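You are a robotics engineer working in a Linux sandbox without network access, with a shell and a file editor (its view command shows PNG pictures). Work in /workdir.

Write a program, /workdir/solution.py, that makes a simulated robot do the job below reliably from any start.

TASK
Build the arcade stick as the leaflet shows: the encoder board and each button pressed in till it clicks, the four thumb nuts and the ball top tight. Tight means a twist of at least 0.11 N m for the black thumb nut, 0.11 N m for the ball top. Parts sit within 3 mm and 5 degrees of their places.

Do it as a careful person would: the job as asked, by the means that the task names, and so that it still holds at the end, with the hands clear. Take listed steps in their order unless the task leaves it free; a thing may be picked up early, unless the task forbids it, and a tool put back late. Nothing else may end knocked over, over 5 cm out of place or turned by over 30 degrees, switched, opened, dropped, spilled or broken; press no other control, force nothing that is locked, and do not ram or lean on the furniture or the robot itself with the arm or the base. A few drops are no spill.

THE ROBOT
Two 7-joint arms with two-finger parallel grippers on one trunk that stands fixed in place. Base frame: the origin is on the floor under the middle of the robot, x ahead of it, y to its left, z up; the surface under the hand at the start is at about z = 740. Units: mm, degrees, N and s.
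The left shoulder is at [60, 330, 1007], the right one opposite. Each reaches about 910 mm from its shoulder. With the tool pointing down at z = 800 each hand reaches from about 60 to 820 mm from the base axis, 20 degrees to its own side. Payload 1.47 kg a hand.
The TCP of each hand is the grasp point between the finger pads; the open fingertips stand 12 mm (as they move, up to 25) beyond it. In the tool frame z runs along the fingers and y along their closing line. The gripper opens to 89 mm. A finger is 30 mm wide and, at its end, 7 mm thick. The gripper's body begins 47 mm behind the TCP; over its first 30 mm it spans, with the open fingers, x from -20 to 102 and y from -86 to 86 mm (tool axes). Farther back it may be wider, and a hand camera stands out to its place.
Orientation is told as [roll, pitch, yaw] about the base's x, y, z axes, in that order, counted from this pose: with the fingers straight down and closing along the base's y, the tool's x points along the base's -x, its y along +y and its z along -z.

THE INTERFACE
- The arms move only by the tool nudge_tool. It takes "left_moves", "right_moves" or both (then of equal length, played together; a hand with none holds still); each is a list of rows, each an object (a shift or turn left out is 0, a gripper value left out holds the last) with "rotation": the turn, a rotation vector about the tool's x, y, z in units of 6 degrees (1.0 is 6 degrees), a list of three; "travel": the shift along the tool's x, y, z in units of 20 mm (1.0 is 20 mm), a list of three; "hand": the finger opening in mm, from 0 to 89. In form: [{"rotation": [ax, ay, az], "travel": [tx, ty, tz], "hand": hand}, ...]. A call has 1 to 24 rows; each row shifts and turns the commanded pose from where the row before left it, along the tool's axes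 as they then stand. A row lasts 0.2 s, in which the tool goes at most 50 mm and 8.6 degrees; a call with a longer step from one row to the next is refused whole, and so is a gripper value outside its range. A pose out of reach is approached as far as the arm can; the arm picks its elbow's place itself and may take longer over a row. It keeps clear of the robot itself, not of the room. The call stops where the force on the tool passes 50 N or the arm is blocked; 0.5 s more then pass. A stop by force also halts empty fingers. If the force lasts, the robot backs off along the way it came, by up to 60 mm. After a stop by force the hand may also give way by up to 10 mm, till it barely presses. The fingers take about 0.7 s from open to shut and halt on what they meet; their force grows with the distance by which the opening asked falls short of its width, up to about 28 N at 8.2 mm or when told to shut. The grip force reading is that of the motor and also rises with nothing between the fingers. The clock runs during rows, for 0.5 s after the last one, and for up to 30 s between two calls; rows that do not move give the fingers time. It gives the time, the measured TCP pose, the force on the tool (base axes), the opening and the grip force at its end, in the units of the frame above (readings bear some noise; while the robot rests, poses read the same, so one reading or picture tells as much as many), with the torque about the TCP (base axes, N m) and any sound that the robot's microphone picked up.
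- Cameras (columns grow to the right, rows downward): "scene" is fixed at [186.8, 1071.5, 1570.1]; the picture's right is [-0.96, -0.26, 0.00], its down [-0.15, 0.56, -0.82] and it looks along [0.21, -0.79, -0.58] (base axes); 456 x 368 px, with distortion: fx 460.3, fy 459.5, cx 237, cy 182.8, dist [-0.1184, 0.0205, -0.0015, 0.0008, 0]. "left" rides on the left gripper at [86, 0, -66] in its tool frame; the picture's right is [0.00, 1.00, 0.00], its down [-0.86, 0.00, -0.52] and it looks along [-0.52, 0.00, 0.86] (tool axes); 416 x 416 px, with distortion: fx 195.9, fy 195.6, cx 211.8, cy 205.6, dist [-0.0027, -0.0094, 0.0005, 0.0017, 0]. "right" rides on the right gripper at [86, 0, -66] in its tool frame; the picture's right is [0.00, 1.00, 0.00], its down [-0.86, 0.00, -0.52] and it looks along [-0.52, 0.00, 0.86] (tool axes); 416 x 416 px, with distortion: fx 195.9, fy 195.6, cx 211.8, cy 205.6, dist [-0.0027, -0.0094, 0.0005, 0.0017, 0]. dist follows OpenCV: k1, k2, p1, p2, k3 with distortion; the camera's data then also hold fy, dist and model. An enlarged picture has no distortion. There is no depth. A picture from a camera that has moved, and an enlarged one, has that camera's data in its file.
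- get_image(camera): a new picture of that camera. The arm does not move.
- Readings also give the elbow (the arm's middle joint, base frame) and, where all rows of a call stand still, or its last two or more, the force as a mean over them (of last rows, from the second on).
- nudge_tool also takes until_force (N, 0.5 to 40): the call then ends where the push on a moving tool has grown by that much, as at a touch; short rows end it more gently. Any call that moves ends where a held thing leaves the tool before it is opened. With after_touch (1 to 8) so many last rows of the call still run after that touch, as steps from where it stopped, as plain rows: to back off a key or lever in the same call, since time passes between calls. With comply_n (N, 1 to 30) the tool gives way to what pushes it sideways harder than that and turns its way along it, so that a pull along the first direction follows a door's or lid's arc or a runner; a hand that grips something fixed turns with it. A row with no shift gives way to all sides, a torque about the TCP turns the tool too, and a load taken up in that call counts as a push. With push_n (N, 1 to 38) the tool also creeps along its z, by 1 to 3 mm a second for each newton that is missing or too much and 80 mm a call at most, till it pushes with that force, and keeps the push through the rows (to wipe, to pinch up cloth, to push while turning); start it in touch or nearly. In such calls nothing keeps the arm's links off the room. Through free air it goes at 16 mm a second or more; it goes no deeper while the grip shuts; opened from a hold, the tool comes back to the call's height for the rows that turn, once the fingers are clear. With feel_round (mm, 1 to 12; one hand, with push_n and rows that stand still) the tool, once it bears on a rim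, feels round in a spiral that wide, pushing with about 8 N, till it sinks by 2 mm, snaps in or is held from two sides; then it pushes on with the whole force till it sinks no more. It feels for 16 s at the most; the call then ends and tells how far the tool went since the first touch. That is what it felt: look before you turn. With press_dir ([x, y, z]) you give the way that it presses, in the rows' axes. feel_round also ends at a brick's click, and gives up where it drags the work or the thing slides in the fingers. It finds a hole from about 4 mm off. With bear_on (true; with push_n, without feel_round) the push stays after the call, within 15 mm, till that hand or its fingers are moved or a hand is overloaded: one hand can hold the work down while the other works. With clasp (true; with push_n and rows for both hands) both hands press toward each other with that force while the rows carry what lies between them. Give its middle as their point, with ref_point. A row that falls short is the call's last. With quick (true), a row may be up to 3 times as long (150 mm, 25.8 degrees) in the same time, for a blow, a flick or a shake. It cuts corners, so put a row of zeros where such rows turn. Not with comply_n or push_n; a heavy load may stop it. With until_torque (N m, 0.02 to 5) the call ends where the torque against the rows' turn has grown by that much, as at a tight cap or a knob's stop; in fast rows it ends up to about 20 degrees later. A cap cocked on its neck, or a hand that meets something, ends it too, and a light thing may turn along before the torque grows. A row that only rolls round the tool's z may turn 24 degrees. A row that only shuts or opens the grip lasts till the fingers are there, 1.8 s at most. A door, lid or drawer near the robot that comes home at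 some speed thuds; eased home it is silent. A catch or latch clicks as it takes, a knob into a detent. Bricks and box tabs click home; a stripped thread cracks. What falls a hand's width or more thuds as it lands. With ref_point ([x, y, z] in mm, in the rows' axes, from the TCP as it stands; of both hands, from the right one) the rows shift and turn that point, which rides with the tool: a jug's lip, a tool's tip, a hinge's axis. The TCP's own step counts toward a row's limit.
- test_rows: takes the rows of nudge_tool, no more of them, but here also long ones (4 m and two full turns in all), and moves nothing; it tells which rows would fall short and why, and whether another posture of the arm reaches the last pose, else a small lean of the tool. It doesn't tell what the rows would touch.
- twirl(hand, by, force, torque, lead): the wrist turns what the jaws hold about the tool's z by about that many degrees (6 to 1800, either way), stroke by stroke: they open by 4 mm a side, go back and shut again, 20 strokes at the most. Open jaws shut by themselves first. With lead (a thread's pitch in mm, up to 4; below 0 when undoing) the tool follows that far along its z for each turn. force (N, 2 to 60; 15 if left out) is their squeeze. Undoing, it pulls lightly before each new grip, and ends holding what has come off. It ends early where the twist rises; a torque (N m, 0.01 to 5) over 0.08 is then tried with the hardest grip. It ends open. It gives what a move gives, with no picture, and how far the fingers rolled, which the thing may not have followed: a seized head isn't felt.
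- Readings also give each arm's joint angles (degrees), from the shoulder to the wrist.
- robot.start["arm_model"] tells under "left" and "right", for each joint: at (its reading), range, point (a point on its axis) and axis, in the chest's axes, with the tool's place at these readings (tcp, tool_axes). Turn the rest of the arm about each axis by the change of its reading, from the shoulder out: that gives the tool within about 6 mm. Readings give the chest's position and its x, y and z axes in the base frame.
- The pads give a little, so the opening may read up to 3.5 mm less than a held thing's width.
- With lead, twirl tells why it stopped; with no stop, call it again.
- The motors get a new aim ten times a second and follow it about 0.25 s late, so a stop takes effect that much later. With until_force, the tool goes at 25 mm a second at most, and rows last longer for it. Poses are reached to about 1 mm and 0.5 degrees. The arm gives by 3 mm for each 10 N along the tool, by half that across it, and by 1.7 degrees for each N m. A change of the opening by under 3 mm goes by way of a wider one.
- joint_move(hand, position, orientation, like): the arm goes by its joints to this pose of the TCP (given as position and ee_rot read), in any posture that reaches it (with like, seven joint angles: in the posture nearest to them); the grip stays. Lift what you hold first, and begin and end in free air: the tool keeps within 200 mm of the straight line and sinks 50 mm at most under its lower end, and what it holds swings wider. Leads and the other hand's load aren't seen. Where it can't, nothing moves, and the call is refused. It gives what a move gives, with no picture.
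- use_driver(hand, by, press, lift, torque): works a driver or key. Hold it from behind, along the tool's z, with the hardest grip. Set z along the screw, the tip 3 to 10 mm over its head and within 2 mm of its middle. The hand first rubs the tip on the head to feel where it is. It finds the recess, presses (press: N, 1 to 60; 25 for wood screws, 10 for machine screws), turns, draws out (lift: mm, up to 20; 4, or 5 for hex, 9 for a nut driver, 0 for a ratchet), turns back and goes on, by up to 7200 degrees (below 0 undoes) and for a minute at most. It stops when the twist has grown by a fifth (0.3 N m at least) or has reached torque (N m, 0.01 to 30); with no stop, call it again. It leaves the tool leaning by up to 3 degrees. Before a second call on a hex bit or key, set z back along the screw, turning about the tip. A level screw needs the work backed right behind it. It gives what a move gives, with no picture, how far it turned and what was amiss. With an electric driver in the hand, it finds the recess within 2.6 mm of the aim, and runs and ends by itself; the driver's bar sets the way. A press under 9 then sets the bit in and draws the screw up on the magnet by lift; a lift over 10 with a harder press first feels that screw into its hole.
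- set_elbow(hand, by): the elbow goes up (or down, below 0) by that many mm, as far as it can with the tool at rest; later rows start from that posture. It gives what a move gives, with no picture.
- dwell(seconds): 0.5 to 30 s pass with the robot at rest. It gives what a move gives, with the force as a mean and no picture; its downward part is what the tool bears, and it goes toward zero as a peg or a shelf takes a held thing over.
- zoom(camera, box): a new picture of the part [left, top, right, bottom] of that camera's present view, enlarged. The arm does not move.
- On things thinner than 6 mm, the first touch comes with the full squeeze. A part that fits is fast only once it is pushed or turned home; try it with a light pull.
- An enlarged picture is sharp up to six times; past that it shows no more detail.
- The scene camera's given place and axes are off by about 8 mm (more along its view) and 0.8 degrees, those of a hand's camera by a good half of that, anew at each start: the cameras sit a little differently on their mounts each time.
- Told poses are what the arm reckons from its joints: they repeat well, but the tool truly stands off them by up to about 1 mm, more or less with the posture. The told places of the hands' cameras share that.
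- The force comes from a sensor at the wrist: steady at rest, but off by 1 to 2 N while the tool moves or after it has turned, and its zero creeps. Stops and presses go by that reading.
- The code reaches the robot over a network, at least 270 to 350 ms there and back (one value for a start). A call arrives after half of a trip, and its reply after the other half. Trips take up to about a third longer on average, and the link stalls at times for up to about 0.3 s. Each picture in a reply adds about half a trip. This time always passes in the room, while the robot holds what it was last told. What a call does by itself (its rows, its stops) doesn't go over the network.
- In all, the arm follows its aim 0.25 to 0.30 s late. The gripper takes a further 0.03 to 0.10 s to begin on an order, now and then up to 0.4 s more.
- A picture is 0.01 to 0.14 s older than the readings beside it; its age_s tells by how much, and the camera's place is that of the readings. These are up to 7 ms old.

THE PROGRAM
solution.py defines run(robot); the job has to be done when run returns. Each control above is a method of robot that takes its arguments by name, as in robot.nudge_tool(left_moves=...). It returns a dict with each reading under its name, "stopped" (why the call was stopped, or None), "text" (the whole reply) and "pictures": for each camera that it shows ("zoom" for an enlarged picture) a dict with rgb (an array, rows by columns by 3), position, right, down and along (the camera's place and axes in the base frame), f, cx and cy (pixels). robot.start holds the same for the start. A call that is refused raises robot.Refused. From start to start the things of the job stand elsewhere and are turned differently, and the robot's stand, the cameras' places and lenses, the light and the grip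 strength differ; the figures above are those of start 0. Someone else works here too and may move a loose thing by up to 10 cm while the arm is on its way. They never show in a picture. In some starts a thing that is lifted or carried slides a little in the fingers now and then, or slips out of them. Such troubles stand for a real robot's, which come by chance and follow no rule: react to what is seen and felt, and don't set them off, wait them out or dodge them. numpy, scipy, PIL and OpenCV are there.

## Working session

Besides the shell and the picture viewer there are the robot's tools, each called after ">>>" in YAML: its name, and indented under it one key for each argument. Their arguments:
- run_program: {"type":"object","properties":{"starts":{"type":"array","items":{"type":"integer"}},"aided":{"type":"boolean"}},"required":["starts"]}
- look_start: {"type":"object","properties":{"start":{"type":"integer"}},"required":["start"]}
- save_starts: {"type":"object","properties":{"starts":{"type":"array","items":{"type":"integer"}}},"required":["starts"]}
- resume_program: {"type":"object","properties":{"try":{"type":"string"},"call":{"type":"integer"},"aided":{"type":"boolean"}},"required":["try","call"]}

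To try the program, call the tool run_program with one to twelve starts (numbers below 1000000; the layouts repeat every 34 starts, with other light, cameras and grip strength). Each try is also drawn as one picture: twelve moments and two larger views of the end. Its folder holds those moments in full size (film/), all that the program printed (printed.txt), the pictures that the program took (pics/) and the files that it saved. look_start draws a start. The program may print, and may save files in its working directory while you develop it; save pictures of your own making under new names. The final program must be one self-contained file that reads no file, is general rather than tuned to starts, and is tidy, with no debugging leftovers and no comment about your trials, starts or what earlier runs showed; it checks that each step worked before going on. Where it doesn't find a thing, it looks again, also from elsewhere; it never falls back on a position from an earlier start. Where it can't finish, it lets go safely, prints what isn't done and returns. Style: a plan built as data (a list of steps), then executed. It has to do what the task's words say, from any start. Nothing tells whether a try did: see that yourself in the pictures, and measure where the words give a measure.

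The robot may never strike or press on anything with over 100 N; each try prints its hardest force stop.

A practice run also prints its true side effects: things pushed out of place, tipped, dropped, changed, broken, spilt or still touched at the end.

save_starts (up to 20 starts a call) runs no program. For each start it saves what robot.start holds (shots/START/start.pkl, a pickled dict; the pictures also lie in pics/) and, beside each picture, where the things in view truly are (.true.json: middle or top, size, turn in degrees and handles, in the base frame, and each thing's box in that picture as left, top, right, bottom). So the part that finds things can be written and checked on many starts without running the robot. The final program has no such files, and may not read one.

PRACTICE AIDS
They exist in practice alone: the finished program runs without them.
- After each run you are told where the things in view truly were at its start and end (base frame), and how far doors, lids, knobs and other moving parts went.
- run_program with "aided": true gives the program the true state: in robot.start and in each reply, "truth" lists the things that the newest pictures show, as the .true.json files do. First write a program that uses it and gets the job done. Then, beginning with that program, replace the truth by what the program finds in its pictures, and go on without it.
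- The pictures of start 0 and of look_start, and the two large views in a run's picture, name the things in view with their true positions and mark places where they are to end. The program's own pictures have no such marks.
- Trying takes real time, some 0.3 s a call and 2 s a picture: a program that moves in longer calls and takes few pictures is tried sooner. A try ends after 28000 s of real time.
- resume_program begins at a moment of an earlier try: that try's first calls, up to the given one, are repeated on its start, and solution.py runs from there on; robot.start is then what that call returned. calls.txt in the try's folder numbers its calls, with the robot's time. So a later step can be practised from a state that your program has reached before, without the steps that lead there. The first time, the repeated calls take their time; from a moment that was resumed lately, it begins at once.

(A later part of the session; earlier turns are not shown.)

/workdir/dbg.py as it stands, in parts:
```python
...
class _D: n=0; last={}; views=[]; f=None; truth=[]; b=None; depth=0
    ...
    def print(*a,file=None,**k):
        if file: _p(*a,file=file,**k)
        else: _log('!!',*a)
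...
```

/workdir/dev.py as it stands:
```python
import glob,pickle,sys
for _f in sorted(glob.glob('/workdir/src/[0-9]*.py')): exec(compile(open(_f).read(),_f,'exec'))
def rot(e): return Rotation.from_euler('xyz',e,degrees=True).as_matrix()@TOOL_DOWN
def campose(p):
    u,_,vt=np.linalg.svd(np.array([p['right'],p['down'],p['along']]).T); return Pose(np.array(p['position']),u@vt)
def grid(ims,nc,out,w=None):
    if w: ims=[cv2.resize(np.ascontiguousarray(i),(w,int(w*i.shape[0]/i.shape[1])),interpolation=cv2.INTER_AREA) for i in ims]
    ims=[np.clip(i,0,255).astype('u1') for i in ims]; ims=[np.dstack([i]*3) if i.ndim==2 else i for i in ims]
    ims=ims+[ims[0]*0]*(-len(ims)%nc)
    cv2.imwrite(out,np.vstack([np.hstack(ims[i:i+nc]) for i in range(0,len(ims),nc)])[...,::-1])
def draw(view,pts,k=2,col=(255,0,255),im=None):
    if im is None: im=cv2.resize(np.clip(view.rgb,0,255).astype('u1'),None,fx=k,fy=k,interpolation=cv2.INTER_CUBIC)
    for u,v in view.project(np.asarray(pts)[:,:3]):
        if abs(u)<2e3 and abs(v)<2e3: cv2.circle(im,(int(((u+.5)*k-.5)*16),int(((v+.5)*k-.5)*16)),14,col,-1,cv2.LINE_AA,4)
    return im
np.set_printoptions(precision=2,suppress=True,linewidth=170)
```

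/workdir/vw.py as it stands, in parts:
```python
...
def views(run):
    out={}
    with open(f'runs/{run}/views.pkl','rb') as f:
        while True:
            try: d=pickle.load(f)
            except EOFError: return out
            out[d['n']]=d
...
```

```bash
cd /workdir && cat src/65_handler.py
```

```text
# ---------------------------------------------------------------- handling parts

MEETING = (-20, -215, 140)      # where one hand passes a part to the other, in the mat's frame


def from_above(held):
    return held.kind is BALL or held.pose.axis[2] < -0.7


def sits_straight(held, fit):
    """Whether a held part is in line with the tool, and in its middle if it is to be screwed on."""
    return angle(held.pose.axis, -Z) < 3.5 and abs(held.pose.inv.p[:2]).max() < (2 if fit.lead else 13)


class Handler(Finder):
    """Picks loose parts up, turns them the right way up, carries them and sets them down."""

    def __init__(self, robot):
        super().__init__(robot)
        self.failed_grasps = []
        self.attempt = 0        # how often the present step has failed

    def pick(self, thing, *places, may_clear=True):
        """Takes the thing with the arm that suits the places, and returns that arm."""
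        choices = []
        for arm in self.by_reach(thing.pose.p, *places):
            grasp = best_grasp(arm, thing, self.room.blocks(thing), self.failed_grasps)
            if grasp:
                choices.append((grasp.cost + 4 * len(choices), arm, grasp))
            if grasp and grasp.cost < 5:
                break
        if not choices:
            raise Trouble(f"the {thing.kind.name} is out of reach")
        _, arm, grasp = min(choices, key=lambda choice: choice[0])
        if may_clear and self.clear_way(thing, grasp.pose, grasp.opening):
            return self.pick(thing, *places, may_clear=False)
        if grasp.gap < -9:
            self.room.empty.append(thing.pose.p)
            self.room.forget(thing)
            raise Missing(f"there is no room for the fingers round the {thing.kind.name}", thing.pose.p)
        back = -grasp.pose.axis
        depth = min(thing.kind.size[2], 24) + 6
        self.travel(self.use(arm), grasp.pose + back * depth, thing, grasp.opening)
        self.failed_grasps.append(grasp.pose)
        if arm.feel(grasp.pose + back * depth, step=5, force=4) > 3:
            raise Trouble(f"the way to the {thing.kind.name} is blocked")
        self.check_still_there(arm, thing)
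        arm.home_in(grasp.pose + back * (depth - 2))
        if arm.feel(grasp.pose, step=2.5, force=3) > 1.8:
            raise Trouble(f"the fingers met something beside the {thing.kind.name}")
        arm.take(thing, grasp.width)
        self.failed_grasps.pop()
        self.room.forget(thing)
        free = arm.aim + self.room.overhang(thing)
        arm.go(free + Z * 3, free + Z * 24, step=6)
        return arm

    def check_still_there(self, arm, thing):
        seen = refine([arm.look(thing.pose.p, 60 + max(thing.kind.size))], thing, LEVEL, (2.5, 1.6, 0.9))
        if seen.score < 0.25 or norm(seen.pose.p - thing.pose.p) > 3.5:
            self.failed_grasps.pop()
            raise Missing(f"the {thing.kind.name} is no longer where it was seen", thing.pose.p)

    def clear_way(self, target, pose, opening):
        """Moves a small part away that would be under the hand; tells whether there was one."""
        for guess in self.room.likely:
            if guess is not target and clearance(guess.blocks, pose, opening) < 1:
                thing = self.confirm(guess)
                if thing and thing.kind in SMALL_PARTS and clearance(thing.blocks, pose, opening) < 1:
                    self.set_down(self.turn_upright(self.pick(thing, may_clear=False)), away_from=pose.p)
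                return True
        return False

    def carry(self, arm, pose):
        """Takes the held part to the pose, or just above it, low and slowly so that it cannot fall far."""
        if arm.aim.axis[2] > -0.5:
            self.travel(arm, Pose(arm.aim.p - Z * 150, down(180)))
        room, start = self.room, arm.aim
        blocks = room.blocks() + [room.box((-900, 900), (-900, 900), MAT + 29)]
        low = [block for block in blocks if block.top < room.case.p[2] + 140]
        short, least = turn_of(pose.R @ start.R.T), min(0, clearance(room.blocks(), start, arm.opening)) - 2
        changes = [short] + [short - 360 * unit(short)] * bool(norm(short) > 80)
        for way, change in itertools.product(room.ways(start.p, pose.p)[:8], changes):
            poses = low_over(low, [Pose(point, turn(change * share) @ start.R)
                                   for point, share in zip(way, np.linspace(0, 1, len(way)))], arm)
            if arm.effort(*poses[::2]) < np.inf and all(clearance(blocks, place, arm.opening) > least for place in poses):
                return arm.go(*poses, pose + Z * max(0, poses[-1].p[2] - pose.p[2]), step=17)
        return self.travel(arm, pose)

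    def check_hold(self, arm):
        """Makes sure that the part still sits in the fingers as it was taken."""
        held = arm.held
        expected = replace(held, pose=arm.pose @ held.pose)
        seen = in_fingers(arm.look(expected.pose.p, 45 + 1.2 * max(held.kind.size)), expected)
        if seen.score > 0.4 and (norm(seen.pose.p - expected.pose.p) > 2.2 or seen.pose.turn_to(expected.pose) > 5):
            arm.held = replace(held, pose=arm.pose.inv @ seen.pose)
            raise Trouble(f"the {held.kind.name} has slid in the fingers")

    def turn_upright(self, arm):
        """Passes the part from hand to hand till one holds it from above, and returns that arm."""
        while not from_above(arm.held):
            arm = self.hand_over(arm)
        return arm

    def hold_out(self, giver):
        """Holds the part's free end toward the other hand: returns that hand's axes for taking it, and the part."""
        held, side, meeting = giver.held, -giver.side, self.room.mat(MEETING)
        end_on = abs(held.pose.axis[2]) > 0.7
        axes = turn(X * 90 * side) @ down(180) if end_on else down(90 * side)
        below = [Pose(meeting - Z * 150, down(yaw)) for yaw in (180, 90 * side, giver.aim.yaw)]
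        self.carry(giver, min(below, key=lambda pose: giver.effort(pose)))
        self.travel(giver, Pose(meeting - axes @ held.pose.p, axes))
        self.check_hold(giver)
        part = replace(held, pose=giver.pose @ held.pose)
        out = part.pose.axis * np.sign(part.pose.axis[1]) * side
        return swing(Y * side, out) @ turn(X * -90 * side) @ down(180 - 90 * side), part

    def hand_over(self, giver):
        axes, part = self.hold_out(giver)
        taker, out = self.other(giver), -axes[:, 2]
        width = part.kind.width(np.sign(out @ part.pose.axis))
        goal = Pose(part.pose(Z * part.kind.waist) + out * (HAND_GAP + fingertip(width)), axes)
        self.travel(taker, goal + out * 85, opening=max(width + 10, 38))
        try:
            taker.home_in(goal + out * 40, goal + out * 22, step=15)
            if taker.feel(goal, step=2, force=3) > 1.8:
                raise Trouble("the hands could not meet")
            taker.take(part, width)
        except Trouble:
            taker.grip(width + 10)
            taker.go(goal + out * 85, step=15)
            raise
        giver.release(12)
        giver.go(giver.aim + out * -85, step=15)
        return self.use(taker)

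    def look_under(self, arm):
        """Shows the underside of a held ball to the other hand's camera, to learn where its hole is."""
        axes, ball = self.hold_out(arm)
        viewer = self.other(arm)
        self.travel(viewer, Pose(ball.pose.p - axes @ [30, 0, 110], axes), opening=80)
        seen = with_hole([viewer.look(ball.pose.p, 90)], ball)
        self.use(arm).held = replace(ball, pose=arm.pose.inv @ (seen.pose if seen else ball.pose.varied(FREE[3] * 90)))

    def goal_for(self, arm, place, turns, rise=0.0, wrist_free=False):
        """The tool's pose that puts the held part in the place, turned by any of these; None if there is none."""
        blocks, options = self.room.blocks(), []
        for yaw in turns:
            goal = place.turned(turn(Z * yaw), place.p) @ arm.held.pose.inv
            cost = arm.effort(self.room.above(goal, arm.held), goal)
            if cost < np.inf and clearance(self.room.columns, goal, arm.opening) > 5:
                cost += goal.turn_to(arm.pose) + 3 * wrist_free * abs(arm.chain.solve(goal)[6])
                options.append((cost + 20 * max(0, 4 - clearance(blocks, goal + Z * rise, arm.opening + 8)), goal))
        return min(options, key=lambda option: option[0])[1] if options else None

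    def free_spot(self, near, away_from):
        """A place on the mat with room round it that both arms reach."""
        room = self.room
        spots = room.mat(grid_of((160, 16), (380, 16), 0) + [-25, 0, MAT])
        space = np.min([block.aside(spots) for block in room.obstacles() + room.grounds[:1]]
                       + [10 - room.grounds[1].aside(spots)], axis=0)
        for arm in self.arms:
            space -= np.maximum(0, np.abs(norm((spots - arm.chain.shoulder)[:, :2]) - 460) - 200)
        if away_from is not None:
            space = np.minimum(space, norm(spots - away_from) - 70)
        return spots[np.argmax(np.minimum(space, 60) - norm(spots - near) / 50)]

    def set_down(self, arm, away_from=None):
        """Sets the held part on a free place of the mat, upright if it is held from above."""
        held = arm.held
        axes = TOOL_DOWN @ held.pose.R
        if from_above(held):
            axes = swing(axes[:, 2], Z, BALL_TILT if held.kind is BALL else 180) @ axes
        place = Pose(self.free_spot(arm.pose.p, away_from) - Z * (held.kind.hull @ axes[2]).min(), axes)
        goal = self.goal_for(arm, place, range(0, 360, 30))
        if goal is None:
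            raise Trouble(f"there is no place to set the {held.kind.name} down")
        self.carry(self.use(arm), goal + Z * 30)
        arm.feel(goal + Z * 14, step=5, force=3)
        arm.feel(goal + Z * -8, step=1.5)
        self.room.settle(replace(held, pose=arm.pose @ held.pose))
        arm.release(10)
        self.rise(arm)

    def fetch(self, step):
        """Takes up a part for the step so that it can be fitted: returns the arm and its pose at the seat."""
        seat, fit = self.room.case @ step.seat, step.fit
        may_have_rolled = step.kind is BALL and self.attempt > 0
        for _ in range(7):
            thing = self.find(step.kind, step.colour, seat.p)
            if may_have_rolled and angle(thing.pose.axis, Z) < 1:
                self.look_round(thing)
            arm = self.pick(thing, seat.p)
            if may_have_rolled and sits_straight(arm.held, fit):
                self.look_under(arm)
            if sits_straight(arm.held, fit):
                turns = range(0, 360, step.kind.symmetry or 15)
                if goal := self.goal_for(arm, self.room.case @ arm.skew @ step.seat, turns, fit.deepest, fit.lead > 0):
                    return arm, goal
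            self.set_down(self.turn_upright(arm))
        raise Trouble(f"the {step.kind.name} could not be taken the right way")

    def recover(self):
        """Frees both hands and lifts them clear; what they hold is set down on the mat."""
        for arm in sorted(self.arms, key=lambda arm: bool(arm.held)):
            if arm.held:
                self.set_down(arm)
            elif not arm.parked:
                arm.release(5 if arm.opening > 3 else 0)
                self.rise(arm)
```

```bash
cd /workdir && cat src/70_builder.py
```

```text
# ---------------------------------------------------------------- fitting parts

TIGHT, TIGHT_ENOUGH = 0.16, 0.13    # N m; the task asks for 0.11
STROKE = 105                        # how far the wrist rolls to each side of its middle when it screws
WIGGLES = [np.zeros(3)] + [turn(Z * 137.5 * k) @ X * 0.55 * np.sqrt(k + 1) for k in range(1, 15)]


class Builder(Handler):
    """The actions that the plan's steps are made of."""

    def __init__(self, robot):
        super().__init__(robot)
        self.worker = self.arms[0]      # the arm that fits the present part

    def get_ready(self, _):
        self.room = Room(self.find_case(), self.arms)
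        first, second = (self.calibrate(arm) for arm in self.arms)
        if norm(first.p - second.p) > 3:
            raise Trouble("the two cameras do not agree on the case")
        self.room = Room(between(first, second, 99, 99, 2)[0], self.arms)
        for arm, case in zip(self.arms, (first, second)):
            arm.skew = self.room.case.inv @ case

    def survey(self, _):
        for viewpoint in SURVEY:
            self.scan(*viewpoint)

    def insert(self, step):
        """Fetches the part and lowers it into its seat. The hand keeps hold."""
        arm, goal = self.fetch(step)
        fit, self.worker = step.fit, arm
        self.carry(arm, goal + Z * (fit.entry + 14))
        arm.home_in(goal + Z * (fit.entry + 14), step=8)
        self.check_hold(arm)
        if arm.feel(goal + Z * (fit.entry + 4), step=3, force=3) > 2:
            self.room.changed.append(goal.p)
            raise Trouble(f"something is in the {step.kind.name}'s way")
        arm.clicked, part = False, replace(arm.held, pose=self.room.case @ step.seat)
        try:
            self.feel_in(arm, goal, fit)
        except Missing:
            part.score = 0.5        # it has fallen, and may well be in its seat
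        self.room.fitted[step] = part

    def feel_in(self, arm, goal, fit):
        """Lowers the hand to the goal, trying round about whenever the part meets a rim."""
        height, middle, tries = fit.entry + 1, goal, 0
        while height > fit.caught:
            if tries == len(WIGGLES):
                raise Trouble(f"the {arm.held.kind.name} does not go in")
            aim, before = middle + WIGGLES[tries], height
            arm.home_in(aim + Z * (height + 2.5), step=3)
            height = fit.deepest + arm.feel(aim + Z * fit.deepest, step=1.5 if fit.entry > 30 else 1)
            if fit.rubs and height > fit.caught and tries % 3 == 0:
                arm.play([{}] * 3, push_n=4, feel_round=3)
                height = (arm.pose.p - goal.p)[2]
                aim = Pose(arm.pose.p - Z * height, goal.R)
            middle, tries = (aim, 1) if height < before - 4 else (middle, tries + 1)

    def push_home(self, arm):
        """Presses harder and harder till there is a click; tells whether there was one."""
        for force in (9, 16, 24, 32):
            if not arm.clicked:
                arm.play([{}] * 3, push_n=force)
        return arm.clicked

    def snap_held(self, step):
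        arm = self.worker
        if not arm.held:
            raise Missing(f"the {step.kind.name} is no longer in the hand", arm.pose.p)
        arm.play([{}] * 3, push_n=8)
        if not self.push_home(arm):
            raise Missing(f"the {step.kind.name} did not click", arm.pose.p)

    def let_go(self, _):
        if self.worker.held:
            self.worker.release(7)
        self.worker.go(self.worker.aim + Z * 22, step=6)

    def top_of(self, step):
        return (self.room.case @ self.worker.skew @ step.seat)(Z * step.kind.size[2] / 2)

    def press(self, step):
        """Presses a button that lies in its hole with the shut fingers."""
        arm, top = self.worker, self.top_of(step)
        if not -2 < self.probe(self.use(arm), top, 15, 3) < 17:
            raise Missing("the button is not in its hole", top)
        clicked = self.push_home(arm)
        proud = (arm.pose(Z * fingertip(0)) - top)[2]
        self.rise(arm)
        if proud > 3:
            raise Missing("the button does not go into its hole", top)
        if not clicked and proud > 0.3:
            raise Trouble("the button did not click")

    def tighten(self, step):
        """Screws the part down till it is tight, and feels that it has come all the way."""
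        arm, top, kind = self.worker, self.top_of(step), step.kind
        if not arm.held:
            self.grip_on_thread(arm, step)
        tight = self.screw(arm, step.fit.lead)
        arm.go(arm.aim + Z * kind.size[2], step=8)
        proud = self.probe(arm, top, 9, 3)
        if proud < -2.5:
            raise Missing(f"the {kind.name} is not on its thread", top)
        if proud > 1.8 and tight:
            self.grip_on_thread(arm, step)
            for _ in range(3):
                arm.roll(STROKE - arm.chain.wrist_roll(arm.joints))
                arm.call("twirl", hand=arm.name, by=-2 * STROKE, force=30, lead=-step.fit.lead)
                arm.release(8)
        if proud > 1.8 or not tight:
            raise Trouble(f"the {kind.name} has not run home")

    def screw(self, arm, lead):
        """Turns what is between the fingers, stroke by stroke; tells whether it became tight."""
        arm.held, torque = None, TIGHT
        for _ in range(22):
            by = float(STROKE - arm.chain.wrist_roll(arm.joints))
            if by > 20:
                strokes = arm.call("twirl", hand=arm.name, by=by, force=15, torque=torque, lead=lead)["strokes"]
                if "torque asked for" in arm.text:
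                    return True
                if strokes > 2:     # the fingers slide on it even with their hardest grip
                    torque = max(TIGHT_ENOUGH, torque - 0.015)
            arm.roll(-STROKE - arm.chain.wrist_roll(arm.joints))
        return False

    def grip_on_thread(self, arm, step):
        kind, top = step.kind, self.top_of(step)
        proud = self.probe(self.use(arm), top, 12, 3)
        if not -2.5 < proud < step.fit.entry + 2:
            raise Missing(f"the {kind.name} is not on its thread", top)
        tips = top + Z * (proud + kind.grip_z[0] - kind.size[2] / 2)
        pose = Pose(tips + Z * fingertip(kind.width(1)), down(heading(tips - arm.chain.shoulder) + 180))
        self.travel(arm, pose + Z * (kind.size[2] + 5), opening=kind.width(1) + 9)
        arm.feel(pose, step=3, force=3)

    def look_over(self, step):
        """Sees from two sides that the part sits in its seat."""
        expected = self.room.fitted[step]
        seen = self.inspect(self.worker, expected) or self.inspect(self.other(self.worker), expected)
        if seen and (norm(seen.pose.p - expected.pose.p) > 3.5 or angle(seen.pose.axis, Z) > 6):
            self.room.settle(seen)
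        elif seen or expected.score == SURE:
            return
        raise Missing(f"the {step.kind.name} does not sit in its seat", expected.pose.p)

    def follow_case(self, _):
        self.watch_case(self.worker)

    def lay_panel(self, step):
        """Carries the panel between both hands over the lever and lowers it on the studs."""
        for _ in range(6):
            panel, seat = self.find(PANEL, ""), self.room.case @ step.seat
            over = seat + Z * 62
            lifted = Pose(vec(*panel.pose.p[:2], over.p[2]), turn(Z * panel.pose.yaw))
            route = [panel.pose, lifted, *between(lifted, over, 100, 30), seat]
            clasp = Clasp(self.arms, panel.pose, route, self.room.blocks(panel))
            if not any(self.clear_way(panel, clasp.tool(arm), clasp.hooks[arm].opening) for arm in self.arms):
                break
        try:
            self.hook_on(clasp, panel)
            self.carry_panel(clasp, lifted, over, seat)
        finally:
            self.unhook(clasp)
        self.room.forget(panel)
        self.room.fitted[step] = replace(panel, pose=seat)

    def hook_on(self, clasp, panel):
        for arm in sorted(self.arms, key=lambda arm: arm.parked):
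            self.travel(arm, clasp.tool(arm, gap=25), panel, clasp.hooks[arm].opening)
        for arm in self.arms:
            arm.go(self.room.above(clasp.tool(arm)), step=10)
            arm.feel(clasp.tool(arm) + Z * 30, step=5, force=4)
        seen = clasp.sight(panel.pose)
        if seen.score < 0.25 or norm(seen.pose.p - panel.pose.p) > 3:
            raise Missing("the panel is no longer where it was seen", panel.pose.p)
        for arm in self.arms:
            arm.home_in(clasp.tool(arm) + Z * 18, step=5)
            if arm.feel(clasp.tool(arm), step=2, force=3) > 1.8:
                raise Trouble("a finger met something beside the panel")
        clasp.go(panel.pose, clasp.SHUT, 1)

    def carry_panel(self, clasp, lifted, over, seat):
        start = clasp.panel
        try:
            clasp.go(start + Z * 10, clasp.SHUT, 2)
            if not clasp.bears_panel():
                raise Trouble("the panel did not come up with the hands")
            clasp.go(lifted, clasp.SHUT, 8)
            clasp.go(over, clasp.SHUT, 8)
            for height, step in ((22, 5), (14, 2)):
                seen = clasp.sight(clasp.panel)
                if seen.score < 0.25:
                    raise Trouble("the panel is not seen between the hands")
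                goal = seat @ seen.pose.inv @ clasp.panel
                clasp.go(Pose(vec(*goal.p[:2], clasp.panel.p[2]), goal.R), clasp.SHUT, 2)
                clasp.go(goal + Z * height, clasp.SHUT, step)
            for wiggle in WIGGLES:
                clasp.lower(goal + wiggle + Z * 5.5, 0.7, 3)
                if clasp.panel.p[2] < goal.p[2] + 8:
                    return
                clasp.go(goal + wiggle + Z * 12, clasp.SHUT, 2)
            raise Trouble("the panel does not go on the studs")
        except Trouble:
            if norm((clasp.panel.p - start.p)[:2]) > 10:
                clasp.go(Pose(vec(*clasp.panel.p[:2], over.p[2]), clasp.panel.R), clasp.SHUT, 5)
                clasp.go(lifted, clasp.SHUT, 8)
            clasp.lower(start, 4, 6)
            raise

    def unhook(self, clasp):
        if clasp.gap < clasp.OPEN:
            clasp.go(clasp.panel + Z * 0.5, clasp.OPEN + 2, 1)
        for arm in self.arms:
            self.rise(arm)
        for arm in self.arms:
            arm.go(arm.aim + unit((arm.aim.p - clasp.panel.p) * [1, 1, 0]) * 25 + Y * 70 * arm.side + Z * 60)
        self.worker = self.use(self.arms[0])

    def feel_panel(self, _):
        """Feels that both ends of the panel lie on the rim, and rubs an end down that has stayed on its studs."""
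        for place in ([-50, 95, DECK], [50, -100, DECK]):
            point = self.room.case(place)
            proud = self.probe(self.worker, point, 13, 3)
            if proud < -2.5:
                raise Missing("the panel is not on the case", point)
            if proud > 1.5:
                self.worker.play([{}] * 3, push_n=6, feel_round=4)
                raise Trouble("the panel did not lie flat")
```

```bash
cd /workdir && cat dbg.py lg.sh f.sh vw.py x_ball.py; ls runs/023_start9; ./f.sh 023_start9 54 66 230
```

```text
import pickle, time as _t, traceback as _tb, os as _os
_run=run
class _D: n=0; last={}; views=[]; f=None; truth=[]; b=None; depth=0
def _fmt(x):
    if isinstance(x,Thing): return f"<{x.colour} {x.kind.name.split()[0]} {x.pose.p.round(1)} t{angle(x.pose.axis,Z):.0f} {x.score:.2f}>"
    if isinstance(x,Pose): return f"{x.p.round(1)}y{x.yaw:.1f}t{min(angle(x.axis,Z),angle(x.axis,-Z)):.0f}"
    if isinstance(x,Grasp): return f"G({_fmt(x.pose)} c{x.cost:.1f} gap{x.gap:.1f} o{x.opening:.0f})"
    if isinstance(x,Arm): return x.name[0].upper()
    if isinstance(x,Kind): return x.name
    if isinstance(x,Step): return x.title
    if isinstance(x,View): return f"v{x.n}"
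    if isinstance(x,np.ndarray): return str(x.round(1))
    if isinstance(x,(list,tuple)): return '('+','.join(map(_fmt,x[:6]))+')' if len(x)<9 else '..'
    if isinstance(x,(float,np.floating)): return f"{x:.2f}"
    if isinstance(x,(int,str,bool,np.bool_,type(None))): return str(x)
    return ''
def _log(*a): print(_D.n,f"{_D.last.get('time_s',0):.0f}s",*a,file=_D.f,flush=True)
def _true(p):
    ts=[t for t in _D.truth or [] if norm(p-t['centre'])<25]
    return ' '.join(f"TRUE[{t['name'].split()[-1]} {(p-t['centre']).round(1)} t{t['tilt']}]" for t in ts)
def _wrap(o,k,pre=False):
    g=o[k] if isinstance(o,dict) else getattr(o,k)
    def f(*a,**kw):
        s=' '.join(filter(None,map(_fmt,a[:2] if k=='best_grasp' else a)))
        if pre: _log('>',k,s)
        r=g(*a,**kw)
        if not pre: _log(k,s,'->',_fmt(r),_true(r.pose.p) if isinstance(r,Thing) else '',(f"at {(a[0].pose.p-a[1].p).round(1)} F{_D.last[a[0].name+'_wrist_force']} j3={a[0].joints[2]:.0f}" if k=='feel' else ''))
        return r
    o.__setitem__(k,f) if isinstance(o,dict) else setattr(o,k,f)
def _state(b):
    r=b.room; th=lambda t:(t.kind.name,t.pose.p,t.pose.R,t.colour,float(t.score))
    return dict(case=(r.case.p,r.case.R),mat=(r.mat.p,r.mat.R),loose=[th(t) for t in r.loose],fitted={s.title:th(t) for s,t in r.fitted.items()},arms={a.name:(a.mount,a.camera_bias,a.parked,(a.skew.p,a.skew.R)) for a in b.arms},n=_D.n,truth=_D.truth,
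        lens={a.name:{k:b.arms[0].robot.start['pictures'][a.name][k] for k in('f','cx','cy')} for a in b.arms})
def _restore(b,st):
    K={k.name:k for k in FITS}; th=lambda t:Thing(K[t[0]],Pose(np.array(t[1]),np.array(t[2])),t[3],t[4])
    b.room=Room(Pose(*map(np.array,st['mat'])),b.arms); b.room.case=Pose(*map(np.array,st['case'])); b.room.loose=[th(t) for t in st['loose']]
    b.room.fitted={s:th(st['fitted'][s.title]) for s in PLAN if s.title in st['fitted']}
    for a in b.arms: m,c,a.parked,k=st['arms'][a.name]; a.skew=Pose(*map(np.array,k)); a.mount,a.camera_bias=np.array(m),np.array(c)
def run(robot):
    global print
    np.set_printoptions(suppress=True); _D.f=open('log.txt','w'); _p=print; G=run.__globals__; states={}; vf=open('views.pkl','wb'); st=G.get('_RESUME')
    def print(*a,file=None,**k):
        if file: _p(*a,file=file,**k)
        else: _log('!!',*a)
    if st:
        _D.n=st['n']; robot.start['pictures']={k:dict(v,rgb=np.zeros((416,416,3))) for k,v in st['lens'].items()}
    class P:
        def __getattr__(_,k):
            if k in('start','Refused'): return getattr(robot,k)
            def f(**kw):
                try: r=getattr(robot,k)(**kw)
                except robot.Refused as e: _log('   REFUSED',k,str(e)[:60],np.round(kw.get('position',0)),np.round(kw.get('orientation',0))); raise
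                finally: _D.n+=1
                if k=='zoom': _D.pic=r['pictures']['zoom']; _D.truth=r.get('truth')
                else:
                    _D.last=r; ex=[l for l in r['text'].split('\n') if l.strip() and not l.startswith(('left_','right_','chest','time_s','left joints allow','right joints allow','stops so far','hardest press')) and 'by as much as was asked' not in l]
                    if ex or k=='twirl': _log('  ',k,' | '.join(ex)[:260],f"by={kw['by']:.0f} tq={kw.get('torque')} j3={r[kw['hand']+'_joint angles'][2]} j7={r[kw['hand']+'_joint angles'][6]} {r[kw['hand']+'_position']}" if k=='twirl' else '')
                    if _D.b and _D.b.room:
                        g=[(vec(*r[a.name+'_elbow'][:2])-a.chain.corner).min() for a in _D.b.arms]
                        if min(g)<90: _log('   ELBOW',k,g)
                return r
            return f
    look=Arm.look
    def lk(a,*x):
        v=look(a,*x); v.n=_D.n; p=_D.pic
        pickle.dump(dict(n=v.n,png=cv2.imencode('.jpg',np.array(p['rgb']),[1,97,7,0x111111])[1].tobytes(),f=p['f'],cx=p['cx'],cy=p['cy'],tool=(v.tool.p,v.tool.R),tcp=(a.pose.p,a.pose.R),mount=a.mount,arm=a.name,truth=_D.truth),vf); vf.flush(); return v
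    Arm.look=lk
    for o,ks,pre in ((G,'best_grasp in_fingers with_hole',0),(Finder,'inspect probe calibrate find_case',0),(Finder,'scan',1),(Arm,'feel',0),(Arm,'take',1),(Clasp,'sight move',0),(Room,'move_case',1),(Handler,'hand_over set_down recover carry look_under',1)):
        for k in ks.split(): _wrap(o,k,pre)
    cs=Handler.check_still_there; rf=refine
    def cst(s,a,t):
        def r(*x): q=rf(*x); _log('still',_fmt(x[0]),(q.pose.p-t.pose.p).round(1),_fmt(q.score)); return q
        G['refine']=r
        try: return cs(s,a,t)
        finally: G['refine']=rf
    Handler.check_still_there=cst
    pf=perform
    def perf(b,step):
        _D.b=b
        if st and not b.room: _restore(b,st)
        if st and (step.title in st['fitted'] or step is PLAN[0]): return True
        if b.room: states[step.title]=_state(b); pickle.dump(states,open('states.pkl','wb'))
        _log('=====',step.title,f'cpu {_t.process_time():.0f}'); return pf(b,step)
    G['perform']=perf
    try: _run(P())
    except Exception: _log('CRASH',_tb.format_exc()); _p('CRASH',_tb.format_exc()[-300:])
    _log(f'end cpu {_t.process_time():.0f}')
#!/bin/bash
# lg.sh run : condensed log
sed -E 's/(left|right) joints allow a turn about the tool.s z of: \[[^]]*\]( \| )?//g; s/hardest press of base, trunk or arm so far: [0-9]+ N( \| )?//; s/stops so far: [0-9]+( \| )?//' runs/$1/log.txt | grep -vE '^[0-9]+ [0-9]+s +nudge_tool *$' | cut -c1-${2:-200}
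#!/bin/bash
# f.sh run from to
./lg.sh $1 ${4:-165} | grep -vE '> (scan|take)|REFUSED' | awk -v a=$2 -v b=$3 '$1>=a && $1<=b' | sed -E 's/ F\[[^]]*\]//; s/best_grasp (.) <[^>]*> .. (\(.*\)|\.\.) ->/grasp \1 /; s/ j3=-?[0-9]$//; s/  +/ /g; s/\[ /[/g'; echo
from dev import *
def views(run):
    out={}
    with open(f'runs/{run}/views.pkl','rb') as f:
        while True:
            try: d=pickle.load(f)
            except EOFError: return out
            out[d['n']]=d
def mk(d):
    return View(dict(d,rgb=cv2.imdecode(np.frombuffer(d['png'],'u1'),1)),Pose(*d['tool']),d['mount'])
def img(d): return cv2.imdecode(np.frombuffer(d['png'],'u1'),1)
if __name__=='__main__':
    # vw.py ncol width run:n,n,n ...
    ims=[]
    for a in sys.argv[3:]:
        r,ns=a.split(':'); V=views(r)
        for n in map(int,ns.split(',')):
            n=max(k for k in V if k<=n); im=cv2.resize(img(V[n]),(int(sys.argv[2]),)*2,interpolation=cv2.INTER_AREA); cv2.putText(im,f'{r[9:]}:{n}',(3,14),0,.45,(255,0,255)); ims.append(im)
    grid(ims,int(sys.argv[1]),'my/m.png')

ATTEMPTS=3
PLAN[:]=[PLAN[0],PLAN[2],PLAN[-3],PLAN[-1]]
_pf0=perform
def perform(b,s): return _pf0(b,s) or s.kind is SLEEVE
calls.txt
film
film.png
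log.txt
pics
printed.txt
solution.py
states.pkl
views.pkl
54 134s ===== fit the lever unit at (-4, 78) cpu 43
58 148s inspect L < lever [419.1 143.6 785.8] t0 0.56> -> <gray lever [425.5 131.7 770.3] t0 0.39> 
58 148s best_grasp L <gray lever [425.5 131.7 770.3] t0 1.00> -> G([425.5 131.7 780.9]y89.7t0 c16.7 gap-2.3 o63) 
58 148s best_grasp R <gray lever [425.5 131.7 770.3] t0 1.00> -> G([425.5 131.7 780.9]y-90.3t0 c17.0 gap-2.3 o63) 
60 158s feel L [425.5 131.7 810.9]y89.7t0 -> -0.12 at [0.2 -0.2 -0.1]
61 158s still (v61) [-0.4 -2.1 0. ] 0.43
64 163s feel L [425.5 131.7 780.9]y89.7t0 -> 10.88 at [0.5 -0.2 10.9]
64 163s !! fit the lever unit at (-4, 78): the fingers met something beside the lever unit
64 163s > recover 
```

```bash
cd /workdir && export OMP_NUM_THREADS=1 OPENBLAS_NUM_THREADS=1; ./f.sh 023_start9 66 123 230; ./f.sh 023_start29 53 116 230; python3 -c "
from vw import *
for r in ('023_start9','023_start29'):
    V=views(r); print(sorted(V))
"; python3 vw.py 4 380 023_start9:56,58,61,86 023_start29:55,57,60,87
```

```text
70 171s inspect L <gray lever [425.5 131.7 770.3] t0 1.00> -> <gray lever [428.1 133.9 768.1] t0 0.30> 
80 196s inspect L < lever [426.8 148.3 796.8] t0 0.33> -> None 
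86 209s inspect L < lever [416.6 125.7 785.8] t0 0.44> -> <gray lever [425.7 131.4 770.7] t0 0.40> 
86 209s best_grasp L <gray lever [425.7 131.4 770.7] t0 1.00> -> G([425.7 131.4 781.4]y89.8t0 c20.5 gap-2.1 o63) 
86 209s best_grasp R <gray lever [425.7 131.4 770.7] t0 1.00> -> G([425.7 131.4 781.4]y-90.2t0 c20.8 gap-2.1 o63) 
88 219s feel L [425.7 131.4 811.4]y89.8t0 -> -0.25 at [0.4 -0.1 -0.3]
89 219s still (v89) [-0.5 -1.2 0. ] 0.34
92 224s feel L [425.7 131.4 781.4]y89.8t0 -> 10.55 at [0.2 0. 10.5]
92 224s !! fit the lever unit at (-4, 78): the fingers met something beside the lever unit
92 224s > recover 
98 231s inspect L <gray lever [425.7 131.4 770.7] t0 1.00> -> None 
110 260s inspect L < lever [416.7 125.9 785.8] t0 0.43> -> <gray lever [425.6 131.6 770.7] t0 0.40> 
110 260s best_grasp L <gray lever [425.6 131.6 770.7] t0 1.00> -> G([425.6 146.4 785.1]y89.8t10 c26.1 gap-2.1 o63) 
110 260s best_grasp R <gray lever [425.6 131.6 770.7] t0 1.00> -> G([425.6 146.4 785.1]y-90.2t10 c26.2 gap-2.1 o63) 
112 269s feel L [425.7 151.6 814.7]y89.8t10 -> 0.53 at [0.4 -0.2 0.5]
113 269s still (v113) [-0.3 -1.8 0. ] 0.42
120 280s feel L [425.6 146.4 785.1]y89.8t10 -> 2.09 at [0.6 0.3 2.1]
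120 280s !! fit the lever unit at (-4, 78): the fingers met something beside the lever unit
120 280s > recover 
123 287s !! not done: fit the lever unit at (-4, 78); fit the shaft sleeve at (-4, 78); fit the ball top at (-4, 78)
123 287s end cpu 86

53 134s ===== fit the lever unit at (-4, 78) cpu 43
57 150s inspect L < lever [419.9 173.1 786.1] t0 0.59> -> <gray lever [425.8 180.9 771.3] t0 0.40> 
57 150s best_grasp L <gray lever [425.8 180.9 771.3] t0 1.00> -> G([425.8 180.9 781.9]y89.9t0 c13.5 gap-1.7 o63) 
57 150s best_grasp R <gray lever [425.8 180.9 771.3] t0 1.00> -> G([425.8 180.9 781.9]y-90.1t0 c13.7 gap-1.7 o63) 
59 159s feel L [425.8 180.9 811.9]y89.9t0 -> -0.83 at [-0.1 -0.9 -0.8] j3=11
60 159s still (v60) [-1. -1.3 0. ] 0.32
63 166s feel L [425.8 180.9 781.9]y89.9t0 -> 7.07 at [1.6 0.4 7.1] j3=10
63 166s !! fit the lever unit at (-4, 78): the fingers met something beside the lever unit
63 166s > recover 
69 173s inspect L <gray lever [425.8 180.9 771.3] t0 1.00> -> None 
91 243s inspect L < lever [553. -83.4 797.1] t0 0.51> -> <white lever [552.3 -83.6 797.1] t0 0.60> TRUE[unit [-0.7 -0.6 0.1] t0] 
91 243s best_grasp L <white lever [552.3 -83.6 797.1] t0 1.00> -> G([552.3 -83.6 807.8]y-162.5t0 c0.3 gap16.2 o63) 
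94 251s feel L [552.3 -83.6 837.8]y-162.5t0 -> -0.58 at [0.7 0.5 -0.6]
95 251s still (v95) [-0.4 -0.1 0. ] 0.64
97 256s feel L [552.3 -83.6 807.8]y-162.5t0 -> 0.42 at [-0.4 -0.2 0.4]
99 259s > carry L [428.9 182.7 844.4]y-90.2t0
103 272s in_fingers v103 <white lever [428.9 183.7 832.7] t0 1.00> -> <white lever [429.1 183.3 833.1] t1 0.69> TRUE[unit [0.1 -0.7 0.1] t0] 
104 274s feel L [428.9 182.7 834.4]y-90.2t0 -> 0.20 at [0.4 0.4 0.2]
107 282s feel L [428.9 182.7 810.4]y-90.2t0 -> 3.10 at [0.2 -0.3 3.1]
114 290s inspect L <white lever [428.9 182.8 802.1] t0 1.00> -> <white lever [429.8 182.7 802.1] t0 0.58> TRUE[unit [0.8 -1.3 0.1] t0] 
116 298s > move_case [432.9 104.8 806.1]y-0.0t0
116 298s ===== fit the shaft sleeve at (-4, 78) cpu 83

[2, 3, 7, 9, 11, 13, 15, 25, 27, 29, 31, 33, 42, 46, 48, 50, 52, 54, 56, 58, 61, 68, 70, 72, 74, 76, 78, 80, 82, 84, 86, 89, 96, 98, 100, 102, 104, 106, 108, 110, 113]
[2, 3, 6, 8, 10, 12, 14, 24, 26, 28, 30, 32, 41, 43, 45, 49, 51, 53, 55, 57, 60, 67, 69, 71, 73, 75, 78, 80, 83, 85, 87, 89, 91, 95, 103, 112, 114, 116, 118, 120, 123, 131, 141, 143, 145, 148, 150, 152, 154, 157, 159, 162, 170, 203]
```

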